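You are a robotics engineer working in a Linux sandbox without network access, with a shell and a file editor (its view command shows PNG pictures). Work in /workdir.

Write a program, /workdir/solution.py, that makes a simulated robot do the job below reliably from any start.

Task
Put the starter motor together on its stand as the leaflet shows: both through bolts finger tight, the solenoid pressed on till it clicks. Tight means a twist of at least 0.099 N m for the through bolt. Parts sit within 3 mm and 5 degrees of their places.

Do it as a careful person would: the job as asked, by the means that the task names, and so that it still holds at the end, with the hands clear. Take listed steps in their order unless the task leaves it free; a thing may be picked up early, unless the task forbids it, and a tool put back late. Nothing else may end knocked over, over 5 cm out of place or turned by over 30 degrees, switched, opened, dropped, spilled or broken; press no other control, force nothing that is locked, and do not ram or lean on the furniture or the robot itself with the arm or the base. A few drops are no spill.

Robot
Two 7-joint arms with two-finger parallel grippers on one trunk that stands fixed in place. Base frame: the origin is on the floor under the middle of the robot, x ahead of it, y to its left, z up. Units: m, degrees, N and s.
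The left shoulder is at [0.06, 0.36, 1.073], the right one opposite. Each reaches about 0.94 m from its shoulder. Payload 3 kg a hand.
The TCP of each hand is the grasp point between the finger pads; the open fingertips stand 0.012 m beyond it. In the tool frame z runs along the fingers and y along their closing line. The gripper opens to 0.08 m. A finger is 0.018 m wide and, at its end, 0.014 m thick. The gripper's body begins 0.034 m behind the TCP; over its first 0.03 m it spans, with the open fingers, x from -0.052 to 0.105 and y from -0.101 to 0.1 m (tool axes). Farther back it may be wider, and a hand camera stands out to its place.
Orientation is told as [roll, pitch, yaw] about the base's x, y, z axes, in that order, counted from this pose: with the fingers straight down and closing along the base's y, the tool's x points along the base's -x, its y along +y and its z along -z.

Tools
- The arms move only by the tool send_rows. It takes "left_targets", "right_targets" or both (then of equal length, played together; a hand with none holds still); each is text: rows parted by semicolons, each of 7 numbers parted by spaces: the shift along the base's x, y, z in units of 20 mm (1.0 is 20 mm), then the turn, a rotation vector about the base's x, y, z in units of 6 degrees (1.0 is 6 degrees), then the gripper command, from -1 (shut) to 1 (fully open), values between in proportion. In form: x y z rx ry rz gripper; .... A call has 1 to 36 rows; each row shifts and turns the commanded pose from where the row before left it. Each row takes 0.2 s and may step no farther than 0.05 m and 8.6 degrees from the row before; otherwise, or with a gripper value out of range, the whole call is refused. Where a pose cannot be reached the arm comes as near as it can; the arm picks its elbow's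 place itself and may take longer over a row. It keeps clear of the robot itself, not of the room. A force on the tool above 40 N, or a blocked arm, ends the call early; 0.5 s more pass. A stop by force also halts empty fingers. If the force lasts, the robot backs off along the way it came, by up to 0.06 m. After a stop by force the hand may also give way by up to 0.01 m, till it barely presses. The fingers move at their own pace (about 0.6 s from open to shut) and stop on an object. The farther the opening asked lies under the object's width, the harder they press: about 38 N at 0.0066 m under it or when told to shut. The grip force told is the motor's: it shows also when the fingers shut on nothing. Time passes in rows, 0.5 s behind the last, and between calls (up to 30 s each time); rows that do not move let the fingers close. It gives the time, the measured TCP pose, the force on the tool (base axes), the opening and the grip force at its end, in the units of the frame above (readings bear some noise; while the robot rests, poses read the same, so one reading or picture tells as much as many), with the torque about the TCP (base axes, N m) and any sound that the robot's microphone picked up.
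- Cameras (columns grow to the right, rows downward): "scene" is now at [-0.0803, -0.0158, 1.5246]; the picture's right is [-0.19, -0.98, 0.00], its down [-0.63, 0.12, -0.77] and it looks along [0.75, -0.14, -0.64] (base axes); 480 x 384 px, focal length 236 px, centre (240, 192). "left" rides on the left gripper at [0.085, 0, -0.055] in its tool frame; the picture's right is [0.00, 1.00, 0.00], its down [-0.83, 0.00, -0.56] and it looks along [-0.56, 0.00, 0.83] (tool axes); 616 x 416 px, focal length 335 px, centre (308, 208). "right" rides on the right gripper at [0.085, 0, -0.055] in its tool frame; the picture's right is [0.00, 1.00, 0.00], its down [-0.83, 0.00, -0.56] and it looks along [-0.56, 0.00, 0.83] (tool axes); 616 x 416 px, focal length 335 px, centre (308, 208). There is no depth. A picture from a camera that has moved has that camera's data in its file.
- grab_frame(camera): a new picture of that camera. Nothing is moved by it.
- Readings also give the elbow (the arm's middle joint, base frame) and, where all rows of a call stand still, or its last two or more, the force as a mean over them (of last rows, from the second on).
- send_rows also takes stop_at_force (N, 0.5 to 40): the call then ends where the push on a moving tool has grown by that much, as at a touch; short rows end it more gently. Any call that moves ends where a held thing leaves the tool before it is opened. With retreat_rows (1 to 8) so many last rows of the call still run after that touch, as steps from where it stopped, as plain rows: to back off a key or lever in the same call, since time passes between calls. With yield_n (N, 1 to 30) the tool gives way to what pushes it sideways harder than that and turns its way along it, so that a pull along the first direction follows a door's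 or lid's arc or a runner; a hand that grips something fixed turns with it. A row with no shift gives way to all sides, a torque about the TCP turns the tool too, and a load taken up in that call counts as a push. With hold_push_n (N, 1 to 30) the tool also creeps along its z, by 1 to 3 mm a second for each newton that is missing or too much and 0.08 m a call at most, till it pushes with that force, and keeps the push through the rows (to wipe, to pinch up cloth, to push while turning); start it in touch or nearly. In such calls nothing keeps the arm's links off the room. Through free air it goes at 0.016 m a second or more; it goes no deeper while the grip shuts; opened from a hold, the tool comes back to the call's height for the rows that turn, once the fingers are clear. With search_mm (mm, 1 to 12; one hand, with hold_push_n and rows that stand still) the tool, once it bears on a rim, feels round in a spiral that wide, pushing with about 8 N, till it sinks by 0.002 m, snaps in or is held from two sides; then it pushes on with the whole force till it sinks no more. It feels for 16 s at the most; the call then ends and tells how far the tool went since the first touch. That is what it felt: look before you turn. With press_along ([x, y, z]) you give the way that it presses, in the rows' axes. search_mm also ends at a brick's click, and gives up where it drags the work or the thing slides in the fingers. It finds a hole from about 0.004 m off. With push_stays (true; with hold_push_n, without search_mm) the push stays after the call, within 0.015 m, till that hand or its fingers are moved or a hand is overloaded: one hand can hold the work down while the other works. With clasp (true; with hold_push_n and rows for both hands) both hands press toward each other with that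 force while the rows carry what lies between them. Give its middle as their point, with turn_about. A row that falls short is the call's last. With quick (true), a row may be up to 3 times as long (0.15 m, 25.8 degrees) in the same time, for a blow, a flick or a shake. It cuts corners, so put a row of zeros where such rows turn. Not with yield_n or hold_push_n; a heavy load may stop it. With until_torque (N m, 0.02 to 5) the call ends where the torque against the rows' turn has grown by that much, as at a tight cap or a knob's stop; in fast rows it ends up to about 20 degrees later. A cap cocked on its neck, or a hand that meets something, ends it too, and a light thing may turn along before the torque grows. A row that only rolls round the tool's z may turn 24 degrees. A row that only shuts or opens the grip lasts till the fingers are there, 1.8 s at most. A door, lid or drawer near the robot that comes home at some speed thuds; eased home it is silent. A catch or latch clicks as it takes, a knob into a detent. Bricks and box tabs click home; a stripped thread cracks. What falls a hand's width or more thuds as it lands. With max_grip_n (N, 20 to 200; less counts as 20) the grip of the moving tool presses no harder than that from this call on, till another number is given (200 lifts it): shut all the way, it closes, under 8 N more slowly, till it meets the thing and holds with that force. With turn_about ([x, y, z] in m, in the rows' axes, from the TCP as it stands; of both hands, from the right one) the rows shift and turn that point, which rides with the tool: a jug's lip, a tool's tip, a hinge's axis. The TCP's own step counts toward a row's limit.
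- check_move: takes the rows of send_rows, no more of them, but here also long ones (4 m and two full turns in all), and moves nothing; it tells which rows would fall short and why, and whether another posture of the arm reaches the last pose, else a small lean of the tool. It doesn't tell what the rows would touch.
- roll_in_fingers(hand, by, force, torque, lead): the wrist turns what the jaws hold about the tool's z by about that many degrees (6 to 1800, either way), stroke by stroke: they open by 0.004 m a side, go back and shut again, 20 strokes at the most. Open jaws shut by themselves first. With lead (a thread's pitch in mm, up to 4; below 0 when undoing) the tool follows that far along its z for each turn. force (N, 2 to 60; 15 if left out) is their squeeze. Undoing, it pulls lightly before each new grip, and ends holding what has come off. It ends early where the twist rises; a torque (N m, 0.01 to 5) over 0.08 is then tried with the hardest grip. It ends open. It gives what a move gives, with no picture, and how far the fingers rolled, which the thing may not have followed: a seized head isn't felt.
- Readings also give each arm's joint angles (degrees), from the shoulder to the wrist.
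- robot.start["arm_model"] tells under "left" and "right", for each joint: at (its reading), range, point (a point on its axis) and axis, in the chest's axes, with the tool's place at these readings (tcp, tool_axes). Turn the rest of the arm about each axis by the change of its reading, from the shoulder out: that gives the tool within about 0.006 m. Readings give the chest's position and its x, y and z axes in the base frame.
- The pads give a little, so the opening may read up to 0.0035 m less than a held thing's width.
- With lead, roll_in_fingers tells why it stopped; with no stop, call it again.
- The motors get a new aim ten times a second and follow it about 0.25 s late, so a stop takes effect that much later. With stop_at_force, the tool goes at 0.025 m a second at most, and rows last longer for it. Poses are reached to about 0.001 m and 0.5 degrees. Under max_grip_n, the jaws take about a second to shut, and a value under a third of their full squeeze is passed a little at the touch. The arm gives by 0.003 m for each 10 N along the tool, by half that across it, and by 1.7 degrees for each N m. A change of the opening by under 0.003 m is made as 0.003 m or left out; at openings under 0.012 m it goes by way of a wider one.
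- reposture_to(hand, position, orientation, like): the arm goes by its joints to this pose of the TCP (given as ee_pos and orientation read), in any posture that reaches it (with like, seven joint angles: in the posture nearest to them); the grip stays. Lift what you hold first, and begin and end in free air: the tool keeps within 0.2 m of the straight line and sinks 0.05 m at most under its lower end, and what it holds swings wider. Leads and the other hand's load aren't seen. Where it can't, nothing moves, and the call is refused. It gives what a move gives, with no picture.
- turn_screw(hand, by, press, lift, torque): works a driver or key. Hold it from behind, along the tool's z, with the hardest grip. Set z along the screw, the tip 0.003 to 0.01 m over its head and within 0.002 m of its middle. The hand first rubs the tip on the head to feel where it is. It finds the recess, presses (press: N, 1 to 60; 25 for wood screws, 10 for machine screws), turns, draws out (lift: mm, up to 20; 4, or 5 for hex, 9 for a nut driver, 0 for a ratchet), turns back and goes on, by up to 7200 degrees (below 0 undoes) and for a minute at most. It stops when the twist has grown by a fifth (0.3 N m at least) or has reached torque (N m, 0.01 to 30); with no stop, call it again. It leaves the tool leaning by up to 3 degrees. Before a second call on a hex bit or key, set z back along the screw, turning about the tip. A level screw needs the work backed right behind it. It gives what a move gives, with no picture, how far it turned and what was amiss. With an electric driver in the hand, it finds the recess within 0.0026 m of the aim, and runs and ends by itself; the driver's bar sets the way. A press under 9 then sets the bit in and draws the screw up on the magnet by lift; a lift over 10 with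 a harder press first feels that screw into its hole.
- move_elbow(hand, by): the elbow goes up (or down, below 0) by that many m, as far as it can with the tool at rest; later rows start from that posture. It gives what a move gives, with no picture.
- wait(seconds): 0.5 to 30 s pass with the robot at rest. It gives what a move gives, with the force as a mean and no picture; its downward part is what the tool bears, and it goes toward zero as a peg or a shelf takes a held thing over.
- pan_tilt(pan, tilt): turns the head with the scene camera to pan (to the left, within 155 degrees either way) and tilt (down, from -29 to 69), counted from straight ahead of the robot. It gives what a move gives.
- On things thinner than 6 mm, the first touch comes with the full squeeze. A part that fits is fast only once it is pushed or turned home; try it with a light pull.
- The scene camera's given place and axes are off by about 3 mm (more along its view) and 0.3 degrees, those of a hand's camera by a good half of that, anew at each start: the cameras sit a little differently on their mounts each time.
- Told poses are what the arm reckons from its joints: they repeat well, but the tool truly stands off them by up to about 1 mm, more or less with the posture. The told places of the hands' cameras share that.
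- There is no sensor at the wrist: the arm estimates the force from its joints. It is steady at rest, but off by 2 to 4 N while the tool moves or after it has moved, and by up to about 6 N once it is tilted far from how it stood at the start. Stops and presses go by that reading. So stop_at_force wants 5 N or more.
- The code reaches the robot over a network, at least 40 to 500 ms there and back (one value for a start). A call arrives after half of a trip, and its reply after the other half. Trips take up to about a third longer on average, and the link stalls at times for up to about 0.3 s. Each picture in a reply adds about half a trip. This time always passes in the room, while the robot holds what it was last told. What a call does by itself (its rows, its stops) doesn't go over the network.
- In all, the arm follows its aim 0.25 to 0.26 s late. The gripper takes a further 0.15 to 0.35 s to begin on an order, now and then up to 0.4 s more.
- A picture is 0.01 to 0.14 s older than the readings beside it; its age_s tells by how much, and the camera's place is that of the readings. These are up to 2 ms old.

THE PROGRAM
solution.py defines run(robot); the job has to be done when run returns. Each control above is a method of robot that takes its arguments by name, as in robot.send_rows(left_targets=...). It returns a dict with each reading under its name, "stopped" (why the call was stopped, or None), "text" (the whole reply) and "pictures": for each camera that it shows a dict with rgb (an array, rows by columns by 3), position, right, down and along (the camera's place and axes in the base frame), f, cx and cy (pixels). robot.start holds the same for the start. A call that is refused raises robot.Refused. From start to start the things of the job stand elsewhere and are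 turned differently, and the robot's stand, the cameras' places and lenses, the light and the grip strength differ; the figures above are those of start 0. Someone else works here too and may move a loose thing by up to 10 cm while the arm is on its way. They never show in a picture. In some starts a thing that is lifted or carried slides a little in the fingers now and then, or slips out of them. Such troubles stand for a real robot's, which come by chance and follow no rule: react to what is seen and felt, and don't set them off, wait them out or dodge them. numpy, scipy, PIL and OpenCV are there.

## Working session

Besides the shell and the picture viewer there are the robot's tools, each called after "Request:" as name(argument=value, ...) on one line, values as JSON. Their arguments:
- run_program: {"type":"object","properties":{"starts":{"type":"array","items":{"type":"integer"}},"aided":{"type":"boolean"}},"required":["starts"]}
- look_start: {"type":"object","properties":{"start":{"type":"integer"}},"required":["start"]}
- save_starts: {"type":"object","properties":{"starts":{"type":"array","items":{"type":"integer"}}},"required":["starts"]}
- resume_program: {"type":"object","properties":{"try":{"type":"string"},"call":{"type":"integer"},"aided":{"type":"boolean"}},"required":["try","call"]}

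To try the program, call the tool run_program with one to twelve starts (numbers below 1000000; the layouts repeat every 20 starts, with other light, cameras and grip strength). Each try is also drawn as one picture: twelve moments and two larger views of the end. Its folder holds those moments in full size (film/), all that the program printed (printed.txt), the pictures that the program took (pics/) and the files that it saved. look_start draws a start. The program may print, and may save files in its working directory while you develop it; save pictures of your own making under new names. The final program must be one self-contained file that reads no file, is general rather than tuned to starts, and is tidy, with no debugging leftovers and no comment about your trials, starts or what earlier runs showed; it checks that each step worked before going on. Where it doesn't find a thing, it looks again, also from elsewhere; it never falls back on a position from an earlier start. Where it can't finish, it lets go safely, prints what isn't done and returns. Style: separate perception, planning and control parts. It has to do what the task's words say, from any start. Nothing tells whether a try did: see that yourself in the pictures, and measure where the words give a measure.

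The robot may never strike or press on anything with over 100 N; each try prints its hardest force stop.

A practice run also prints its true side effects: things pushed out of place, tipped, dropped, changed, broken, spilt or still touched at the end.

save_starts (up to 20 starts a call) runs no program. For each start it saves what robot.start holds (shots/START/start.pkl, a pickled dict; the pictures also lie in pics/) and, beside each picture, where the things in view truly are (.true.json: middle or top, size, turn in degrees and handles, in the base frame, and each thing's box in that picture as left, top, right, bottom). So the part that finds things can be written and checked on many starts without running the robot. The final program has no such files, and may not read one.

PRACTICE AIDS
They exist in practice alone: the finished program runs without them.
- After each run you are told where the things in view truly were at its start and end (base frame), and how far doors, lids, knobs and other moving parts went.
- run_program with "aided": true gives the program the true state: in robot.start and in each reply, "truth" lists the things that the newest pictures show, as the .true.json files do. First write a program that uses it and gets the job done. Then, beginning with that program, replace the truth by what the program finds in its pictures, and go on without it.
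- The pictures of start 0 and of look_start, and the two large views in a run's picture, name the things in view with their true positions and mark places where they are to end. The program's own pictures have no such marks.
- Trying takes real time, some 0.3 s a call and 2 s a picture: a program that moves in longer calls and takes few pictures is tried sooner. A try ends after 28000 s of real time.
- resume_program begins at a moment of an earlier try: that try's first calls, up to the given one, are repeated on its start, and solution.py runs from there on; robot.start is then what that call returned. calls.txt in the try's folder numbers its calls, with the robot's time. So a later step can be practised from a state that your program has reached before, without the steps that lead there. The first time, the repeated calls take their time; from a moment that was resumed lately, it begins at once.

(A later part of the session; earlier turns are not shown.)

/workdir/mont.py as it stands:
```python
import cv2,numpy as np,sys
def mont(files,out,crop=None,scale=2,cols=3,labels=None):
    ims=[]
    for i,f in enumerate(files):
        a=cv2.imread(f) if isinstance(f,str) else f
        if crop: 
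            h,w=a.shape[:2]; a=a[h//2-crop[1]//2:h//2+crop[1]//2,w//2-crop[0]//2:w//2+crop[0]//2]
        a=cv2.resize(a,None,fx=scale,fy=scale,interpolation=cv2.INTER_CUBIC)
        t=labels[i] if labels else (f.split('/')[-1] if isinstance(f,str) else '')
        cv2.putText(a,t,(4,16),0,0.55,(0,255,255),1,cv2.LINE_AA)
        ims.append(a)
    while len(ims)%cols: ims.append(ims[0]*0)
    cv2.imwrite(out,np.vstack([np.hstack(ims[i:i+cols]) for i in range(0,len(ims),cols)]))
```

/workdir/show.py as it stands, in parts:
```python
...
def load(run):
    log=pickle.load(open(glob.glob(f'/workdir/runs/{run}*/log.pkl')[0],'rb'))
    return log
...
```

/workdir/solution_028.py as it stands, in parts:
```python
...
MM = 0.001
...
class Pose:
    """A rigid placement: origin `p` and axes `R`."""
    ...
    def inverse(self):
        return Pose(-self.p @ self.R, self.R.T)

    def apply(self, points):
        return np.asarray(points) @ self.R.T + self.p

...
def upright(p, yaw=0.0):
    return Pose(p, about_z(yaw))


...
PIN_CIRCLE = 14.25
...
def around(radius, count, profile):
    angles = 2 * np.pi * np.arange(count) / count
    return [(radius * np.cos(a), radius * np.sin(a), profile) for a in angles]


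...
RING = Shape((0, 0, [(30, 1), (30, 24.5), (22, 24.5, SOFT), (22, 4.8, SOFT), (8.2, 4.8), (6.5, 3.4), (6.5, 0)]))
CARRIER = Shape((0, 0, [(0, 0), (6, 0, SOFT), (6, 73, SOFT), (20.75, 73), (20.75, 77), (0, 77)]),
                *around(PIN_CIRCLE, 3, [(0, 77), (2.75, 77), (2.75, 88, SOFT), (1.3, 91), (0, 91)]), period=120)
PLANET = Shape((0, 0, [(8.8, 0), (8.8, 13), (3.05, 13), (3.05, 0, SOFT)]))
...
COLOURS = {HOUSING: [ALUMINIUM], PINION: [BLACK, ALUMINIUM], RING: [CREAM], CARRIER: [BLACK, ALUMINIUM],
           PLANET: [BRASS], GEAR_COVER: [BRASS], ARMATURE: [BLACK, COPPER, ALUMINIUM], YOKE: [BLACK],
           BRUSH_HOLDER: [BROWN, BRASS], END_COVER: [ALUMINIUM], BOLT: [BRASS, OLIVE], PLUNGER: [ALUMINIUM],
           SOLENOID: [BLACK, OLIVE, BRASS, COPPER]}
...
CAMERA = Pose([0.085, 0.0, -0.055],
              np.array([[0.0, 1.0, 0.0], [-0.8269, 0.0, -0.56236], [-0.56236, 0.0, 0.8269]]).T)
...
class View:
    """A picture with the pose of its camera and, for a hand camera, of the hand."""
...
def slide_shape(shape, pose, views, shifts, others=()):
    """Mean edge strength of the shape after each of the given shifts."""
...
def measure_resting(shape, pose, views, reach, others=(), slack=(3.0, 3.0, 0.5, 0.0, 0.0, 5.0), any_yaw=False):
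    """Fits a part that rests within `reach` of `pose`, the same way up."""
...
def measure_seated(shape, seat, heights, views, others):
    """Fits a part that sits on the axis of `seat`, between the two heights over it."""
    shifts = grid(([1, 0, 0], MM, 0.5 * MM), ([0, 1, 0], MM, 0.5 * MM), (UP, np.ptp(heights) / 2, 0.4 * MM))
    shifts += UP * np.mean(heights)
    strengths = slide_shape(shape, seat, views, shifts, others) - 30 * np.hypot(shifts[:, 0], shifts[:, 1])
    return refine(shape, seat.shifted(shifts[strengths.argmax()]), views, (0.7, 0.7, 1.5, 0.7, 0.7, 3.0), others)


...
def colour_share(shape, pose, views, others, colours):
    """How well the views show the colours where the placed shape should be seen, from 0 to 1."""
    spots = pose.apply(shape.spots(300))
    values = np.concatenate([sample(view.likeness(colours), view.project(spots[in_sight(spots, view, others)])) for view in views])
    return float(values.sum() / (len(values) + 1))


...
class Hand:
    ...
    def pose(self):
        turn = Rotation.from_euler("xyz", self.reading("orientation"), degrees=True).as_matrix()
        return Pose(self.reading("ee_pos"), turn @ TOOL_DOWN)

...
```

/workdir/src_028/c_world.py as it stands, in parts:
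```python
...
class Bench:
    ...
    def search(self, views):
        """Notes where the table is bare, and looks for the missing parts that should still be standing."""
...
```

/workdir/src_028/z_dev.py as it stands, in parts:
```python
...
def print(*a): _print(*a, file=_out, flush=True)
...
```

View /workdir/v/a.png

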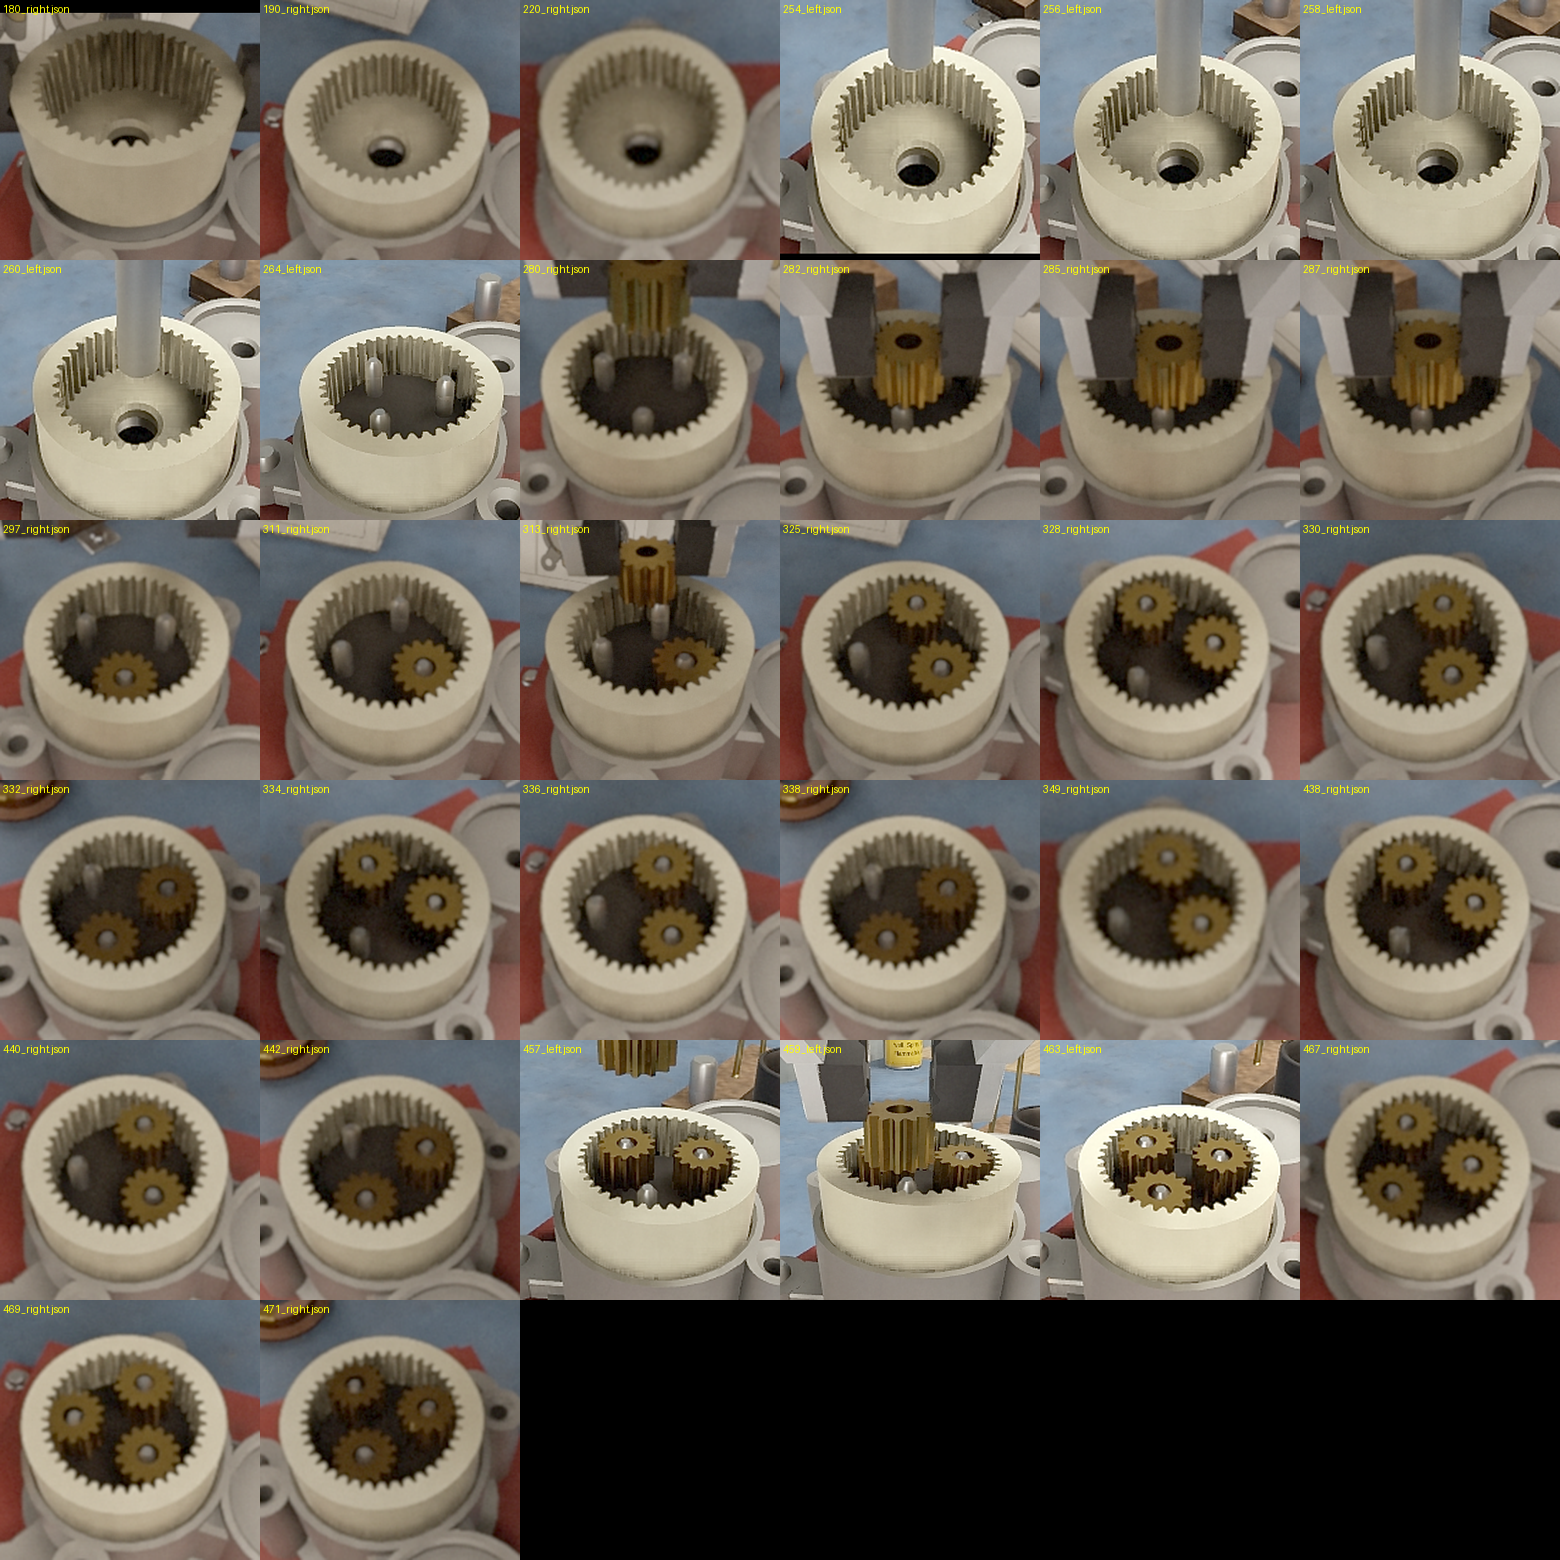

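```bash
cd /workdir && cat > t19.py <<'E'
import sys, glob, json, numpy as np, cv2
from PIL import Image, ImageDraw
exec(open('solution_028.py').read())
def loadview(f):
    j=json.load(open(f)); j['rgb']=np.array(Image.open(f[:-4]+'png').convert('RGB'))
    R=Rotation.from_matrix(np.array([j[k] for k in('right','down','along')]).T).as_matrix()
    v=View(j,Pose(j['position'],R)); v.file=f; v.tool=v.camera@CAMERA.inverse(); v.opening=.08
    return v
d='runs/028_start80/pics/'
for n in ['264_left','280_right','297_right','311_right','313_right','325_right','328_right','330_right','332_right','457_left','463_left','467_right']:
    v=loadview(d+n+'.json')
    r=measure_resting(RING,upright((.7705,-.1195,.826)),[v],4*MM,(),(3,3,1,0,0,0))
    p=r.pose.p+[0,0,-.0682]
    oth=[(RING,r.pose)]
    res=[]
    for y in np.arange(-30,20,2.):
        res.append((slide_shape(CARRIER,upright(p,y),[v],np.zeros((1,3)),oth)[0],y))
    f=measure_resting(CARRIER,upright(p,0),[v],2*MM,oth,(2,2,.7,.2,.2,5),any_yaw=True)
    print(n,'ring',(r.pose.p*1e3).round(1),round(r.support,2),'best yaw',[(round(a,2),b) for a,b in sorted(res)[::-1][:3]],'fit',round(f.pose.yaw,1),round(f.support,2))
E
python3 t19.py; sed -n 232,275p runs/028_start80/calls.txt | cut -c1-200
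```

```text
264_left ring [ 768.3 -121.7  824.5] 0.62 best yaw [(np.float64(0.39), np.float64(-6.0)), (np.float64(0.35), np.float64(-4.0)), (np.float64(0.34), np.float64(-8.0))] fit -3.4 0.49
280_right ring [ 769.6 -118.7  828. ] 0.5 best yaw [(np.float64(0.38), np.float64(-2.0)), (np.float64(0.38), np.float64(-4.0)), (np.float64(0.38), np.float64(-6.0))] fit -7.2 0.62
297_right ring [ 770.5 -119.   827.9] 0.63 best yaw [(np.float64(0.5), np.float64(-4.0)), (np.float64(0.47), np.float64(-2.0)), (np.float64(0.46), np.float64(-10.0))] fit -7.7 0.61
311_right ring [ 771.5 -119.1  828.1] 0.56 best yaw [(np.float64(0.51), np.float64(-8.0)), (np.float64(0.48), np.float64(-6.0)), (np.float64(0.45), np.float64(-10.0))] fit -8.0 0.55
313_right ring [ 771.8 -119.1  827.7] 0.52 best yaw [(np.float64(0.33), np.float64(-8.0)), (np.float64(0.32), np.float64(-6.0)), (np.float64(0.31), np.float64(-12.0))] fit -8.5 0.48
325_right ring [ 771.  -118.1  828.2] 0.62 best yaw [(np.float64(0.49), np.float64(-6.0)), (np.float64(0.44), np.float64(-4.0)), (np.float64(0.44), np.float64(-8.0))] fit -6.6 0.49
328_right ring [ 771.7 -118.4  828.1] 0.62 best yaw [(np.float64(0.44), np.float64(-6.0)), (np.float64(0.42), np.float64(-8.0)), (np.float64(0.4), np.float64(-4.0))] fit -5.8 0.35
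330_right ring [ 770.7 -118.1  828.4] 0.58 best yaw [(np.float64(0.49), np.float64(-6.0)), (np.float64(0.48), np.float64(-8.0)), (np.float64(0.44), np.float64(-10.0))] fit -6.5 0.42
332_right ring [ 770.1 -118.5  828.2] 0.63 best yaw [(np.float64(0.41), np.float64(-4.0)), (np.float64(0.4), np.float64(-8.0)), (np.float64(0.4), np.float64(-6.0))] fit -5.9 0.46
457_left ring [ 769.1 -121.   825.1] 0.71 best yaw [(np.float64(0.31), np.float64(-8.0)), (np.float64(0.3), np.float64(-10.0)), (np.float64(0.29), np.float64(-6.0))] fit -0.5 0.36
463_left ring [ 769.  -121.2  825. ] 0.69 best yaw [(np.float64(0.29), np.float64(-4.0)), (np.float64(0.29), np.float64(-14.0)), (np.float64(0.29), np.float64(-16.0))] fit -2.2 0.41
467_right ring [ 771.5 -118.6  828.2] 0.63 best yaw [(np.float64(0.37), np.float64(-16.0)), (np.float64(0.35), np.float64(-18.0)), (np.float64(0.35), np.float64(18.0))] fit -11.1 0.43
232 478.9 s send_rows
233 479.1 s grab_frame
234 482.1 s send_rows
235 482.3 s grab_frame
236 484.1 s send_rows
237 485.9 s send_rows
238 488.2 s send_rows
239 489.4 s send_rows
240 490.5 s send_rows
241 495.0 s send_rows
242 495.1 s grab_frame
243 497.2 s send_rows
244 497.3 s grab_frame
245 498.9 s send_rows
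246 499.1 s grab_frame
247 500.7 s send_rows
248 500.9 s grab_frame
249 502.6 s send_rows
250 503.4 s send_rows
251 504.9 s send_rows
252 505.7 s send_rows
253 507.2 s send_rows
254 508.1 s send_rows
255 509.4 s send_rows
256 510.6 s send_rows
257 512.5 s send_rows
258 512.6 s grab_frame
259 514.6 s check_move
260 515.6 s send_rows
261 519.1 s send_rows
262 519.2 s grab_frame
263 522.0 s send_rows
264 522.2 s grab_frame
265 523.8 s send_rows
266 525.7 s send_rows
267 527.9 s send_rows
268 529.2 s send_rows
269 530.3 s send_rows
270 534.1 s send_rows
271 534.3 s grab_frame
272 536.3 s send_rows
273 536.5 s grab_frame
274 538.1 s send_rows
275 539.0 s send_rows
```

```bash
cd /workdir && cat > t19.py <<'E'
import sys, glob, json, numpy as np, cv2
from PIL import Image, ImageDraw
exec(open(sys.argv[1]).read())
def loadview(f):
    j=json.load(open(f)); j['rgb']=np.array(Image.open(f[:-4]+'png').convert('RGB'))
    R=Rotation.from_matrix(np.array([j[k] for k in('right','down','along')]).T).as_matrix()
    v=View(j,Pose(j['position'],R)); v.file=f; v.tool=v.camera@CAMERA.inverse(); v.opening=.08
    return v
d='runs/028_start80/pics/'
for ns in [['297_right'],['325_right'],['328_right','330_right','332_right'],['334_right','336_right','338_right'],['463_left'],['467_right','469_right','471_right']]:
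    vs=[loadview(d+n+'.json') for n in ns]
    r=measure_resting(RING,upright((.7705,-.1195,.826)),vs,4*MM,(),(3,3,1,0,0,0))
    for yaw in (0,-3,-7):
        c=upright(r.pose.p+[0,0,-.0682],yaw)
        out=[]
        for x,y,_ in around(PIN_CIRCLE-.6,3,()):
            seat=upright(c.apply([x*MM,y*MM,.077]))
            oth=[(RING,r.pose),(CARRIER,c)]
            fit=measure_seated(PLANET,seat,(-3*MM,13*MM),vs,oth)
            col=colour_share(PLANET,fit.pose,vs,oth,COLOURS[PLANET])
            out.append('%s s%.2f c%.2f m%.2f t%.0f'%(((fit.pose.p-seat.p)*1e3).round(1),fit.support,col,fit.support*col**.5,fit.pose.tilt))
        print(ns[0],yaw,' | '.join(out))
E
python3 t19.py solution_028.py
```

```text
297_right 0 [ 0.4 -0.6 11.6] s0.40 c0.36 m0.24 t0 | [-0.5  0.5 12.6] s0.32 c0.29 m0.17 t0 | [-1.3  1.1 -0.8] s0.40 c0.75 m0.34 t0
297_right -3 [-0.1 -0.6 12.5] s0.38 c0.36 m0.23 t0 | [-0.   0.1  1.5] s0.26 c0.18 m0.11 t0 | [-0.9  0.9 -1.5] s0.44 c0.74 m0.37 t0
297_right -7 [ 0.   0.4 12.5] s0.37 c0.35 m0.22 t0 | [ 0.7 -0.5 13.1] s0.34 c0.32 m0.19 t0 | [-0.4 -0.1 -0.6] s0.41 c0.78 m0.36 t0
325_right 0 [ 0.5 -0.9 -0.4] s0.37 c0.49 m0.26 t0 | [-0.4  0.8  1.7] s0.22 c0.13 m0.08 t0 | [-0.  -0.1 -2. ] s0.30 c0.66 m0.24 t0
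325_right -3 [ 0.  -0.5  0.3] s0.36 c0.50 m0.26 t0 | [-0.5  0.6  1.1] s0.22 c0.13 m0.08 t0 | [-0.2  0.1 -0.4] s0.36 c0.66 m0.29 t0
325_right -7 [ 0.5  0.7 -0.3] s0.36 c0.50 m0.25 t0 | [-0.1  0.6 -0.8] s0.22 c0.13 m0.08 t0 | [-0.3 -0.2  0.6] s0.43 c0.63 m0.34 t0
328_right 0 [-0.9 -1.   0.4] s0.33 c0.57 m0.25 t0 | [0.5 1.4 1.2] s0.20 c0.17 m0.08 t0 | [-1.4 -0.1 -1.2] s0.31 c0.63 m0.25 t0
328_right -3 [-1.2 -0.9  1.5] s0.33 c0.59 m0.25 t0 | [-0.1  0.7  1.2] s0.17 c0.16 m0.07 t0 | [-1.2 -0.3 -0.4] s0.33 c0.63 m0.26 t0
328_right -7 [-0.5 -0.   0.4] s0.31 c0.56 m0.23 t0 | [-0.6  0.8 -0.2] s0.20 c0.16 m0.08 t0 | [-1.1 -0.6  0.5] s0.31 c0.64 m0.25 t0
334_right 0 [-0.2 -1.4  0.3] s0.36 c0.55 m0.27 t0 | [-0.5 -0.   1.4] s0.16 c0.16 m0.07 t0 | [-1.  -0.1 -0.4] s0.36 c0.64 m0.29 t0
334_right -3 [-0.5 -0.9  1.1] s0.37 c0.56 m0.27 t0 | [ 0.6  1.  -0.6] s0.20 c0.17 m0.08 t0 | [-0.9 -0.6 -0.1] s0.33 c0.64 m0.26 t0
334_right -7 [-0.3 -0.2  1.2] s0.32 c0.54 m0.24 t0 | [-0.1  0.5 -0.5] s0.20 c0.16 m0.08 t0 | [-0.3 -0.9  0.3] s0.33 c0.65 m0.27 t0
463_left 0 [-1.  -0.3  2.4] s0.66 c0.52 m0.47 t0 | [ 0.4 -0.6 -2.6] s0.33 c0.46 m0.23 t0 | [-0.6 -0.6 -1.1] s0.61 c0.50 m0.43 t0
463_left -3 [-0.5 -0.2  1.8] s0.61 c0.52 m0.44 t0 | [-0.2  0.4 -2.9] s0.32 c0.58 m0.24 t0 | [-0.4 -0.4 -0.5] s0.64 c0.43 m0.42 t0
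463_left -7 [-0.5 -0.   9.1] s0.48 c0.60 m0.37 t0 | [ 1.4  0.2 -0.6] s0.44 c0.68 m0.36 t0 | [ 0.  -0.5 -0. ] s0.63 c0.43 m0.42 t0
467_right 0 [-0.  -1.2  3.2] s0.31 c0.60 m0.24 t0 | [-0.7  0.5  9.9] s0.23 c0.56 m0.18 t0 | [-1.2  1.2  0.9] s0.37 c0.63 m0.29 t0
467_right -3 [ 0.  -1.2  2.5] s0.30 c0.58 m0.23 t0 | [0.9 1.4 5.1] s0.28 c0.55 m0.21 t0 | [-1.   0.8  1.2] s0.34 c0.63 m0.27 t0
467_right -7 [ 0.3 -0.   2.9] s0.31 c0.58 m0.23 t0 | [0.4 1.1 4.2] s0.28 c0.55 m0.21 t0 | [-0.3  0.2  2.4] s0.35 c0.64 m0.28 t0
```

```bash
cd /workdir; cat src/z_dev.py; ls runs | sed 's/_start.*//' | uniq -c; ls runs/026_start110; grep -h "seated" runs/026_start110/out.txt | head -20
```

```text
import pickle, time, traceback
DEV = dict(log=[], n=0, truth={}, ims=[], snaps={}, T=[])
_out = open('out.txt', 'w')
_print = print
def print(*a): _print(*a, file=_out, flush=True)
def dev_note(*a): print(*a)
def dev_cand(*a): pass
def dev_mm(v): return (np.asarray(v) * 1e3).round(1)
def dev_found(part, fit): print('  found', part.name, fit and (dev_mm(fit.pose.p), round(fit.pose.yaw, 1), round(fit.support, 2)))
def dev_view(hand, view, picture):
    DEV['log'].append(dict(side=hand.side, pic={k: cv2.imencode('.png', np.asarray(v))[1] if k == 'rgb' else v for k, v in picture.items() if k in ('rgb', 'f', 'cx', 'cy')}, tool=(view.tool.p, view.tool.R),
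                           cam=(view.camera.p, view.camera.R), opening=view.opening, fits=[], truth=list(DEV.get('last', [])), call=DEV['n']))
    view.index = len(DEV['log']) - 1
def dev_fit(tag, part, fit, view, before):
    c = part.shape.middle if part.shape is not BOLT or tag == 'held' else UP * .13
    print('  fit', view.index, tag, part.name, 'moved', dev_mm(fit.pose.apply(c) - before.apply(c)), rotation_vector(fit.pose.R @ before.R.T).round(1),
          'sup %.2f/%d' % (fit.support, fit.points), 'at', dev_mm(fit.pose.p), 'yaw %.1f' % fit.pose.yaw)
    DEV['log'][view.index]['fits'].append(dict(tag=tag, name=part.name, pose=(fit.pose.p, fit.pose.R), before=(before.p, before.R), support=fit.support))
def dev_truth(job, *parts, everywhere=False):
    for t in DEV.get('last', []):
        if t['name'] in [p.name for p in parts] and (everywhere or flat_distance(t['centre'], (.77, -.13)) < .07): print('  TRUTH', t['name'], t['centre'], t['foot_top_z'], 'yaw', t['yaw'], 'tilt', t['tilt'])
def dev_setback(job, part):
    if time.time() - DEV['t0'] > DEV_CAP: raise Unfinished('dev time cap')
    print('SETBACK at call', DEV['n'], [(h.side, dev_mm(h.pose.p), h.opening) for h in job.hands]); dev_truth(job, part, everywhere=True)
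_call = Link.call
def _logged(self, control, **a):
    r = _call(self, control, **a)
    ex = [l for l in r['text'].split('\n') if l.split(':')[0] not in self.robot.start and 'joints allow' not in l and 'mean force' not in l and 'as much as was asked' not in l and 'stops so far' not in l]
    if ex: print('   TEXT', ex)
    DEV['last'] = r.get('truth', [])
    return r
Link.call = _logged
class Counted:
    def __init__(self, robot): self._r = robot; self.start = robot.start; self.Refused = robot.Refused
    def __getattr__(self, name):
        def f(**a):
            DEV['n'] += 1
            return getattr(self._r, name)(**a)
        return f
def dev_snap(job):
    P = lambda p: None if p is None else (p.p, p.R); b = job.bench
    DEV['snaps'][DEV['n']] = dict(parts=[(P(p.pose), p.installed, p.rack) for p in (b.housing, *b.parts)], racks=[(r.pose.p, r.shape.height) for r in b.racks],
        clear=b.clear_table, hands=[(P(h.aim), h.jaws, list(h.mounts), list(h.camera_offsets)) for h in job.hands])
    print('SNAP at call', DEV['n'], 'real %.0f' % (time.time() - DEV['t0']))
_init = Job.__init__
def _resumed(job, robot):
    import base64
    S, call, model = pickle.loads(base64.b64decode(DEV_RESUME))
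    robot.start = dict(robot.start, arm_model=model); robot.start['pictures'] = dict.fromkeys(('left', 'right'))
    told = Hand.told_tool; Hand.told_tool = lambda *a: None
    _init(job, robot); Hand.told_tool = told; b = job.bench
    for p, (pose, inst, rack) in zip((b.housing, *b.parts), S['parts']): p.pose, p.installed, p.rack = pose and Pose(*pose), inst, rack
    b.racks = [Part('rack', rack_shape(h), pose=upright(p), installed=True) for p, h in S['racks']]
    for h, (aim, jaws, mounts, offs) in zip(job.hands, S['hands']): h.aim, h.jaws, h.mounts, h.camera_offsets = Pose(*aim), jaws, mounts, offs
    DEV['n'] = call; b.clear_table = S.get('clear', b.clear_table)
def dev_plan(plan):
    for p in (plan, plan.onward):
        if p: print('plan', p.part.name, 'tilt %.0f' % p.part.pose.tilt, p.hand.side, 'pick', dev_mm(p.pick.p), p.pick.R[:, 2].round(2), 'swing %.0f' % swing(p.hand.shoulder, p.pick), 'w', dev_mm(p.width),
                    'place', dev_mm(p.place.p), p.place.R[:, 2].round(2), 'swing %.0f' % swing(p.hand.shoulder, p.place), 'cost %.0f' % p.cost, 'ASIDE' * p.aside, 'ONWARD' * bool(p.onward), 'real %.0f' % (time.time() - DEV['t0']))
def dev_drop(job, hand, part, route):
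    if not part or not DEV_DROPS: return route
    if 'rng' not in DEV:
        DEV['rng'] = np.random.default_rng(int(abs(job.link.robot.start['left_ee_pos'][0]) * 1e4) + DEV_SEED)
        DEV['todrop'] = [job.bench.parts[i] for i in DEV['rng'].permutation(15)[:DEV_DROPS]] if isinstance(DEV_DROPS, int) else [p for p in job.bench.parts if p.name in DEV_DROPS]
        if DEV_PICK: DEV['todrop'] = [DEV['todrop'][i] for i in DEV['rng'].permutation(len(DEV['todrop']))[:DEV_PICK]]
        print('WILL DROP', [p.name for p in DEV['todrop']])
    if part not in DEV['todrop'] or job.load.plan.aside or job.load.plan.onward or not job.load.origin: return route
    DEV['todrop'].remove(part); rng = DEV['rng']
    pts = [hand.aim] + route; L = np.cumsum([np.linalg.norm(b.p - a.p) for a, b in zip(pts, pts[1:])]); d = rng.uniform(*DEV_SHARE) * L[-1]
    i = int(np.searchsorted(L, d)); way = route[:i] + [between(pts[i], pts[i + 1], 1 - (L[i] - d) / (L[i] - (L[i - 1] if i else 0)))]
    rows = hand.rows_through(way, .025, 7.5); k = max(len(rows) - 3, 0)
    hand.send(rows[:k]); hand.jaws = min(part.width + .03, .08)
    try: hand.send(rows[k:] + [np.zeros(6)] * 3)
    except Dropped: pass
    print('FORCED DROP', part.name, 'at', dev_mm((hand.pose @ job.load.held).p), 'share %.2f' % (d / L[-1]))
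    hand.glide(hand.aim.raised(.04)); hand.set_jaws(0.)
    raise Dropped('forced')
DEV_DROPS = 0
DEV_PICK = 0
DEV_SHARE = (.15, 1.)
DEV_MISS = False
DEV_CAP = 4200
_feel_in = Job.feel_in
def _missing(job, goal):
    part, hand = job.load.plan.part, job.load.plan.hand
    if not DEV_MISS or part.shape is not BOLT or 'missed' in DEV or (sum(p.installed for p in job.bench.parts if p.shape is BOLT) != int(abs(job.link.robot.start['left_ee_pos'][1]) * 1e4) % 2): return _feel_in(job, goal)
    DEV['missed'] = True
    if hand.feel(goal.raised(.009), TOUCH): return False
    ear = part.base.pose.apply([part.seat[0], 0, .015]); k = int(abs(job.link.robot.start['left_ee_pos'][2]) * 1e4) % 4
    turn = rotation([(3.6, -3.6, 5.6, -5.6)[k], 0, 0])
    hand.move(goal.raised(.009).turned(turn, ear), step=.002); t = hand.feel(goal.turned(turn, ear), TOUCH)
    print('FORCED MISS', k, t, dev_mm(hand.pose.p - goal.p)); return True
Job.feel_in = _missing
DEV_SEED = 0
DEV_RESUME = None
DEV_SKIP = False
_run = run
def run(robot):
    DEV['t0'] = time.time()
    if DEV_RESUME: Job.__init__ = _resumed
    try: _run(Counted(robot))
    except Exception: print(traceback.format_exc())
    pickle.dump(DEV['log'], open('log.pkl', 'wb')); pickle.dump(DEV['snaps'], open('snaps.pkl', 'wb'))
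    print('END real %.0f' % (time.time() - DEV['t0']), 'calls', DEV['n'], 'views', len(DEV['log']))
      1 002
      1 003
      1 004
      1 005
      1 006
      1 009
      2 010
      1 011
      1 012
      1 013
      1 014
      1 015
      6 016
      3 017
     12 018
      1 019
      6 020
      1 021
      4 022
      6 023
      8 024
     10 025
     12 026
     10 027
     12 028
calls.txt
film
film.png
log.pkl
out.txt
pics
printed.txt
snaps.pkl
solution.py
  fit 17 seated colour 0.65 pinion drive moved [ 0.2 -0.  -0. ] [ 0.1  0.  -0. ] sup 0.70/235 at [ 770.4 -120.3  778.7] yaw 7.4
  fit 24 seated colour 0.67 ring gear moved [-0.2  0.1  0.4] [0. 0. 0.] sup 0.85/313 at [ 770.4 -120.1  826.2] yaw -37.8
  fit 32 seated colour 0.77 planet carrier moved [-0.1 -0.4  0.5] [-0.1 -0.2 -0.7] sup 0.52/109 at [ 770.  -120.8  759.5] yaw -0.9
  fit 37 seated colour 0.83 planet gear moved [-0.5  0.2  0.2] [-0.  -0.1  0. ] sup 0.53/61 at [ 762.7 -108.5  836.9] yaw -22.9
  fit 42 seated colour 0.69 planet gear moved [-0.  -0.2 -0.2] [ 0.1 -0.  -0. ] sup 0.55/53 at [ 762.2 -133.3  836.5] yaw 75.0
  fit 52 seated colour 0.44 planet gear moved [0.  0.1 0.3] [ 0.1 -0.1 -0. ] sup 0.57/98 at [ 782.9 -120.1  837. ] yaw 165.2
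  fit 57 seated colour 0.77 gear cover moved [ 0.8 -0.3 -0.1] [-0.2 -0.3 -0. ] sup 0.67/1027 at [ 770.5 -120.7  847.7] yaw -22.2
  fit 62 seated colour 0.78 armature moved [ 0.4  0.2 -0. ] [ 0. -0. -0.] sup 0.58/391 at [ 770.9 -120.3  837.8] yaw -22.5
  fit 67 seated colour 0.81 field yoke moved [ 0.3 -0.4 -0. ] [-0.   0.5 -0. ] sup 0.83/370 at [ 770.8 -120.3  852.4] yaw 59.7
  fit 74 seated colour 0.76 brush holder moved [ 0.  -0.3  0. ] [-0.3  0.1  1.8] sup 0.62/605 at [ 771.  -121.6  917.7] yaw 1.6
  fit 83 seated colour 0.91 end cover moved [-0.2  0.  -0.8] [-0.   0.1 -0.1] sup 0.82/611 at [ 771.  -120.6  923.2] yaw -0.3
  fit 104 seated colour 0.72 solenoid plunger moved [ 0.1 -0.4  0.4] [-0.4  0.2  0. ] sup 0.68/163 at [ 771.5 -179.   810.3] yaw 67.2
  fit 111 seated colour 0.75 solenoid moved [ 0.1 -0.5  0.6] [-0.3 -0.   0.8] sup 0.60/546 at [ 771.5 -178.9  826.7] yaw 1.5
```

```bash
cd /workdir && cat > t20.py <<'E'
import re,glob,collections,numpy as np
D=collections.defaultdict(list)
for f in sorted(glob.glob('runs/02[3467]_*/out.txt')):
    for l in open(f):
        m=re.search(r'fit (\d+) (seated colour [\d.]+|held|hover|base|yaw|head colour [\d.]+) (.*?) moved.*sup ([\d.]+)/(\d+)',l)
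        if m:
            tag=m[2].split()[0]; c=float(m[2].split()[-1]) if 'colour' in m[2] else 1
            D[tag,m[3]].append((float(m[4]),c,f.split('/')[1],int(m[1])))
for k in sorted(D):
    s=np.array([a[0] for a in D[k]]); print('%-7s %-17s n%3d  min %.2f p5 %.2f p25 %.2f med %.2f'%(*k,len(s),s.min(),*np.percentile(s,[5,25,50])), [(a[0],a[1],a[2][:3]+'/'+a[2][9:],a[3]) for a in sorted(D[k])[:3]] if np.percentile(s,5)<.47 else '')
print('carrier true yaw after seating')
for f in sorted(glob.glob('runs/02[3467]_*/out.txt')):
    t=open(f).read()
    print(f.split('/')[1],re.findall(r'TRUTH planet carrier \[0\.7[67].*?yaw (\S+)',t), re.findall(r'base planet carrier.*yaw (\S+)',t))
E
python3 t20.py
```

```text
base    brush holder      n 28  min 0.43 p5 0.52 p25 0.63 med 0.67 
base    end cover         n137  min 0.00 p5 0.45 p25 0.68 med 0.75 [(0.0, 1, '024/9', 159), (0.0, 1, '026/66', 173), (0.11, 1, '027/127', 162)]
base    field yoke        n 29  min 0.66 p5 0.67 p25 0.73 med 0.79 
base    gear cover        n 60  min 0.57 p5 0.71 p25 0.78 med 0.83 
base    nose housing      n149  min 0.42 p5 0.65 p25 0.72 med 0.77 
base    planet carrier    n108  min 0.46 p5 0.52 p25 0.60 med 0.67 
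base    ring gear         n 69  min 0.56 p5 0.66 p25 0.73 med 0.79 
base    solenoid          n 20  min 0.44 p5 0.44 p25 0.52 med 0.56 [(0.44, 1, '023/12', 142), (0.44, 1, '024/16', 178), (0.49, 1, '023/8', 175)]
head    through bolt      n131  min 0.10 p5 0.27 p25 0.67 med 0.72 [(0.1, 0.05, '024/2', 247), (0.12, 0.05, '024/2', 249), (0.12, 0.05, '024/2', 293)]
held    armature          n 80  min 0.43 p5 0.54 p25 0.62 med 0.66 
held    brush holder      n 66  min 0.42 p5 0.44 p25 0.52 med 0.58 [(0.42, 1, '023/12', 85), (0.43, 1, '026/114', 65), (0.43, 1, '027/122', 101)]
held    end cover         n 69  min 0.53 p5 0.54 p25 0.58 med 0.61 
held    field yoke        n 73  min 0.48 p5 0.56 p25 0.72 med 0.78 
held    gear cover        n 95  min 0.54 p5 0.56 p25 0.60 med 0.65 
held    pinion drive      n 82  min 0.59 p5 0.63 p25 0.70 med 0.72 
held    planet carrier    n 76  min 0.41 p5 0.60 p25 0.69 med 0.72 
held    planet gear       n258  min 0.34 p5 0.45 p25 0.52 med 0.60 [(0.34, 1, '023/5', 29), (0.38, 1, '023/12', 50), (0.38, 1, '023/5', 41)]
held    ring gear         n103  min 0.61 p5 0.65 p25 0.74 med 0.77 
held    solenoid          n135  min 0.48 p5 0.54 p25 0.58 med 0.60 
held    solenoid plunger  n 54  min 0.57 p5 0.59 p25 0.61 med 0.63 
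held    through bolt      n233  min 0.59 p5 0.66 p25 0.72 med 0.77 
hover   armature          n 40  min 0.47 p5 0.53 p25 0.58 med 0.64 
hover   brush holder      n 37  min 0.59 p5 0.66 p25 0.70 med 0.73 
hover   end cover         n 30  min 0.64 p5 0.71 p25 0.77 med 0.81 
hover   field yoke        n 35  min 0.51 p5 0.60 p25 0.74 med 0.77 
hover   gear cover        n 36  min 0.68 p5 0.70 p25 0.72 med 0.76 
hover   pinion drive      n 39  min 0.04 p5 0.58 p25 0.65 med 0.70 
hover   planet carrier    n 38  min 0.67 p5 0.71 p25 0.76 med 0.81 
hover   planet gear       n139  min 0.07 p5 0.31 p25 0.54 med 0.59 [(0.07, 1, '024/6', 59), (0.13, 1, '024/2', 44), (0.25, 1, '024/15', 121)]
hover   ring gear         n 42  min 0.02 p5 0.15 p25 0.87 med 0.88 [(0.02, 1, '024/4', 17), (0.06, 1, '023/8', 15), (0.11, 1, '027/128', 17)]
hover   solenoid          n 41  min 0.47 p5 0.53 p25 0.61 med 0.63 
hover   solenoid plunger  n 26  min 0.38 p5 0.49 p25 0.54 med 0.62 
hover   through bolt      n 80  min 0.44 p5 0.53 p25 0.66 med 0.72 
seated  armature          n 34  min 0.10 p5 0.12 p25 0.58 med 0.63 [(0.1, 0.14, '027/123', 115), (0.11, 0.14, '027/123', 155), (0.12, 0.14, '027/121', 91)]
seated  brush holder      n 29  min 0.53 p5 0.60 p25 0.64 med 0.67 
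seated  end cover         n 28  min 0.62 p5 0.71 p25 0.75 med 0.78 
seated  field yoke        n 28  min 0.68 p5 0.72 p25 0.76 med 0.82 
seated  gear cover        n 31  min 0.67 p5 0.69 p25 0.72 med 0.75 
seated  pinion drive      n 36  min 0.59 p5 0.60 p25 0.65 med 0.70 
seated  planet carrier    n 32  min 0.51 p5 0.53 p25 0.61 med 0.70 
seated  planet gear       n115  min 0.27 p5 0.32 p25 0.43 med 0.54 [(0.27, 0.21, '024/15', 127), (0.28, 0.26, '024/15', 87), (0.28, 0.27, '024/15', 122)]
seated  ring gear         n 37  min 0.33 p5 0.67 p25 0.80 med 0.83 
seated  solenoid          n 21  min 0.12 p5 0.49 p25 0.53 med 0.58 
seated  solenoid plunger  n 23  min 0.15 p5 0.24 p25 0.62 med 0.68 [(0.15, 0.86, '027/127', 208), (0.24, 0.84, '027/125', 209), (0.29, 0.85, '024/9', 165)]
yaw     brush holder      n 66  min 0.55 p5 0.61 p25 0.69 med 0.75 
yaw     end cover         n128  min 0.20 p5 0.27 p25 0.67 med 0.70 [(0.2, 1, '027/127', 159), (0.2, 1, '027/127', 168), (0.23, 1, '027/120', 111)]
yaw     planet carrier    n 36  min 0.67 p5 0.69 p25 0.78 med 0.85 
yaw     solenoid          n 59  min 0.48 p5 0.53 p25 0.62 med 0.66 
carrier true yaw after seating
023_start1 ['-91.0', '-91.0'] ['-0.5', '-0.5', '-0.2', '0.2', '0.2', '0.2']
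023_start10 ['-90.0', '-91.0'] ['-0.9', '-1.0', '-0.5', '-0.5', '-0.2', '0.2', '0.6', '0.6', '1.1', '1.2', '1.1', '1.1']
023_start12 ['-90.0', '-91.0'] ['-0.6', '-0.7', '-0.7']
023_start13 ['-91.0', '-91.0'] ['-0.5', '-0.2', '-0.4']
023_start5 ['-88.0', '-86.0'] ['4.0', '3.7', '3.6', '3.3']
023_start8 ['-90.0', '-90.0'] ['-0.0', '-0.4', '-0.4']
024_start11 [] []
024_start15 ['30.0', '29.0'] ['118.6', '118.6']
024_start16 ['-90.0', '-90.0'] ['119.9', '119.8', '119.9']
024_start2 ['-90.0', '-88.0'] ['1.9', '2.1', '2.0']
024_start4 ['-91.0', '-91.0'] ['-0.7', '-1.1', '-0.8']
024_start6 ['-90.0', '-90.0'] ['0.0', '-0.2', '-0.3']
024_start7 [] []
024_start9 ['-90.0', '-90.0'] ['0.7', '0.6', '0.6']
026_start110 ['-90.0', '-90.0'] ['-0.7', '-0.5', '-0.3']
026_start111 ['-91.0', '-90.0'] ['-0.4', '-0.1', '0.3']
026_start112 ['-91.0', '-92.0'] ['-2.0', '-1.8', '-2.3']
026_start113 ['-90.0', '-90.0'] ['-0.2', '-0.1', '0.1']
026_start114 ['-90.0', '-90.0'] ['0.1', '-0.1', '-0.3']
026_start115 ['-91.0', '-91.0'] ['-1.0', '-0.7', '-1.0']
026_start116 ['-90.0', '-88.0'] ['2.0', '2.1', '2.5']
026_start117 ['-91.0', '-90.0'] ['-0.1', '-0.1', '0.1']
026_start118 ['-94.0', '-89.0'] ['1.0', '1.1', '1.0']
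026_start119 ['-90.0', '-90.0'] ['-0.1', '-0.2', '-0.0']
026_start65 ['-90.0', '-92.0'] ['-1.9', '-1.7', '-1.2']
026_start66 ['-90.0', '-85.0'] ['3.7', '4.0', '4.0']
027_start120 ['-91.0', '-92.0'] ['-1.7', '-1.7', '-1.7']
027_start121 ['-91.0', '-91.0'] ['-0.6', '-0.4', '-0.3']
027_start122 ['-90.0', '-88.0'] ['1.7', '1.9', '1.7']
027_start123 ['-91.0', '-91.0'] ['-0.6', '-0.6', '-0.9']
027_start124 ['-91.0', '-90.0'] ['-0.4', '-0.3', '-0.4']
027_start125 ['-91.0', '-91.0'] ['-1.0', '-0.9', '-1.1']
027_start126 ['-90.0', '-90.0'] ['-0.4', '-0.0', '-0.2']
027_start127 ['-90.0', '-89.0'] ['0.6', '0.5', '0.6']
027_start128 [] []
027_start129 [] []
```

```bash
cd /workdir && cat dev.py; nproc; cat > t21.py <<'E'
# dataset: views of planets in the ring, with ring/carrier beliefs and truth
import pickle,glob,numpy as np,cv2,json
from PIL import Image
exec(open('solution_028.py').read())
out=[]
for f in sorted(glob.glob('runs/02[3467]_*/log.pkl')):
    log=pickle.load(open(f,'rb')); ring=car=None
    for i,e in enumerate(log):
        for ft in e['fits']:
            if ft['name']=='ring gear' and ft['tag'].split()[0] in('seated','base') and ft['support']>.4: ring=ft['pose']
            if ft['name']=='planet carrier' and ft['tag'].split()[0] in('seated','base') and ft['support']>.4: car=ft['pose']
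            if ft['name']=='planet gear' and ft['tag'].startswith('seated'):
                three=i+2<len(log) and not log[i+1]['fits'] and e['opening']>.079
                es=log[i:i+3] if three else [e]
                tr=[(t['centre'],t['tilt']) for t in es[-1]['truth'] if t['name']=='planet gear']
                out.append(dict(tag=f.split('/')[1]+'/%d'%i,views=[{k:x[k] for k in('pic','cam','tool','opening')} for x in es],ring=ring,car=car,seat=ft['before'],truth=tr,sup=ft['support']))
pickle.dump(out,open('v/planets.pkl','wb'))
print(len(out))
for o in out:
    near=[(np.round(np.array(c)*1e3-(o['seat'][0]*1e3+[0,0,6.5]),1),t) for c,t in o['truth'] if np.linalg.norm(np.array(c)-o['seat'][0])<.018]
    if o['sup']<.38 or len(o['views'])>1 or not near or abs(near[0][0][2])>2: print(o['tag'],len(o['views']),round(o['sup'],2),near)
E
python3 t21.py
```

```text
import glob,pickle,sys
for f in sorted(glob.glob('/workdir/src/[a-e]_*.py')): exec(compile(open(f).read(),f,'exec'))
from mont import mont
def dev_note(*a): print(*a)
def loadlog(f):
    log,T=pickle.load(open(f,'rb')); M={}
    for side in('left','right'):
        r=[calibrate_mount(e['pic'],e['opening']) for e in log if e['side']==side]
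        a=np.array([[*x[0]*1e3,x[1],x[2]] for x in r]); g=a[:,4]<0.3
        M[side]=(np.median(a[g,:3],0)*MM,np.median(a[g,3])); 
        if '-v' in sys.argv: print(side,g.sum(),len(g),np.median(a[g],0).round(2),a[g].std(0).round(2))
    for e in log:
        tool=Pose(*e['tool']); e['view']=View(e['pic'],tool@mounted_camera(*M[e['side']]),tool,e['opening'])
    return log,T
def overlay(view,items,size=200,scale=3,centre=None,others=()):
    c=view.project(items[0][1].apply(items[0][0].middle)) if centre is None else centre
    M=np.array([[scale,0,-(c[0]-size/2)*scale],[0,scale,-(c[1]-size/2)*scale]])
    im=cv2.warpAffine((255*(view.rgb/255)**0.7).astype('u1')[...,::-1].copy(),M,(int(size*scale),)*2,flags=cv2.INTER_CUBIC)
    for sh,po in items:
        P,_=visible_edges(sh,po,view,others,spacing=4)
        for u in view.project(P)@M[:,:2].T+M[:,2]: cv2.circle(im,tuple((u*16).astype(int).tolist()),14,(0,255,0),-1,cv2.LINE_AA,4)
    return im[::-1,::-1].copy()

def dev_mm(v): return (np.asarray(v) * 1e3).round(1)
2
115
023_start1/58 3 0.41 [(array([-2.2, -1.1, -0.6]), 0)]
024_start15/62 3 0.38 []
024_start15/67 3 0.33 []
024_start15/72 3 0.32 []
024_start15/77 3 0.28 []
024_start15/82 3 0.34 []
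024_start15/87 3 0.28 []
024_start15/92 3 0.35 []
024_start15/97 3 0.37 []
024_start15/102 3 0.36 []
024_start15/107 3 0.35 []
024_start15/112 3 0.32 []
024_start15/117 3 0.31 []
024_start15/122 3 0.28 []
024_start15/127 3 0.27 []
024_start15/132 3 0.35 []
024_start15/137 3 0.31 []
024_start2/35 3 0.57 [(array([-1. ,  0.7, -1.1]), 0)]
024_start9/43 3 0.53 [(array([-1.4, -1.4, -1. ]), 0)]
026_start114/33 1 0.35 [(array([ 1. , -0.3, -0.4]), 0)]
026_start117/42 1 0.37 [(array([ 0.3, -0.1, -1. ]), 0)]
026_start118/37 1 0.59 [(array([-0.5,  0.4, -2.1]), 0)]
026_start118/42 1 0.32 [(array([ 0.5,  0. , -2. ]), 0)]
026_start118/43 3 0.51 [(array([ 0.5,  0. , -2. ]), 0)]
026_start118/52 1 0.62 [(array([ 0.6, -0.2, -2.1]), 0)]
027_start127/36 1 0.38 [(array([ 0.8,  0.7, -1.8]), 0)]
```

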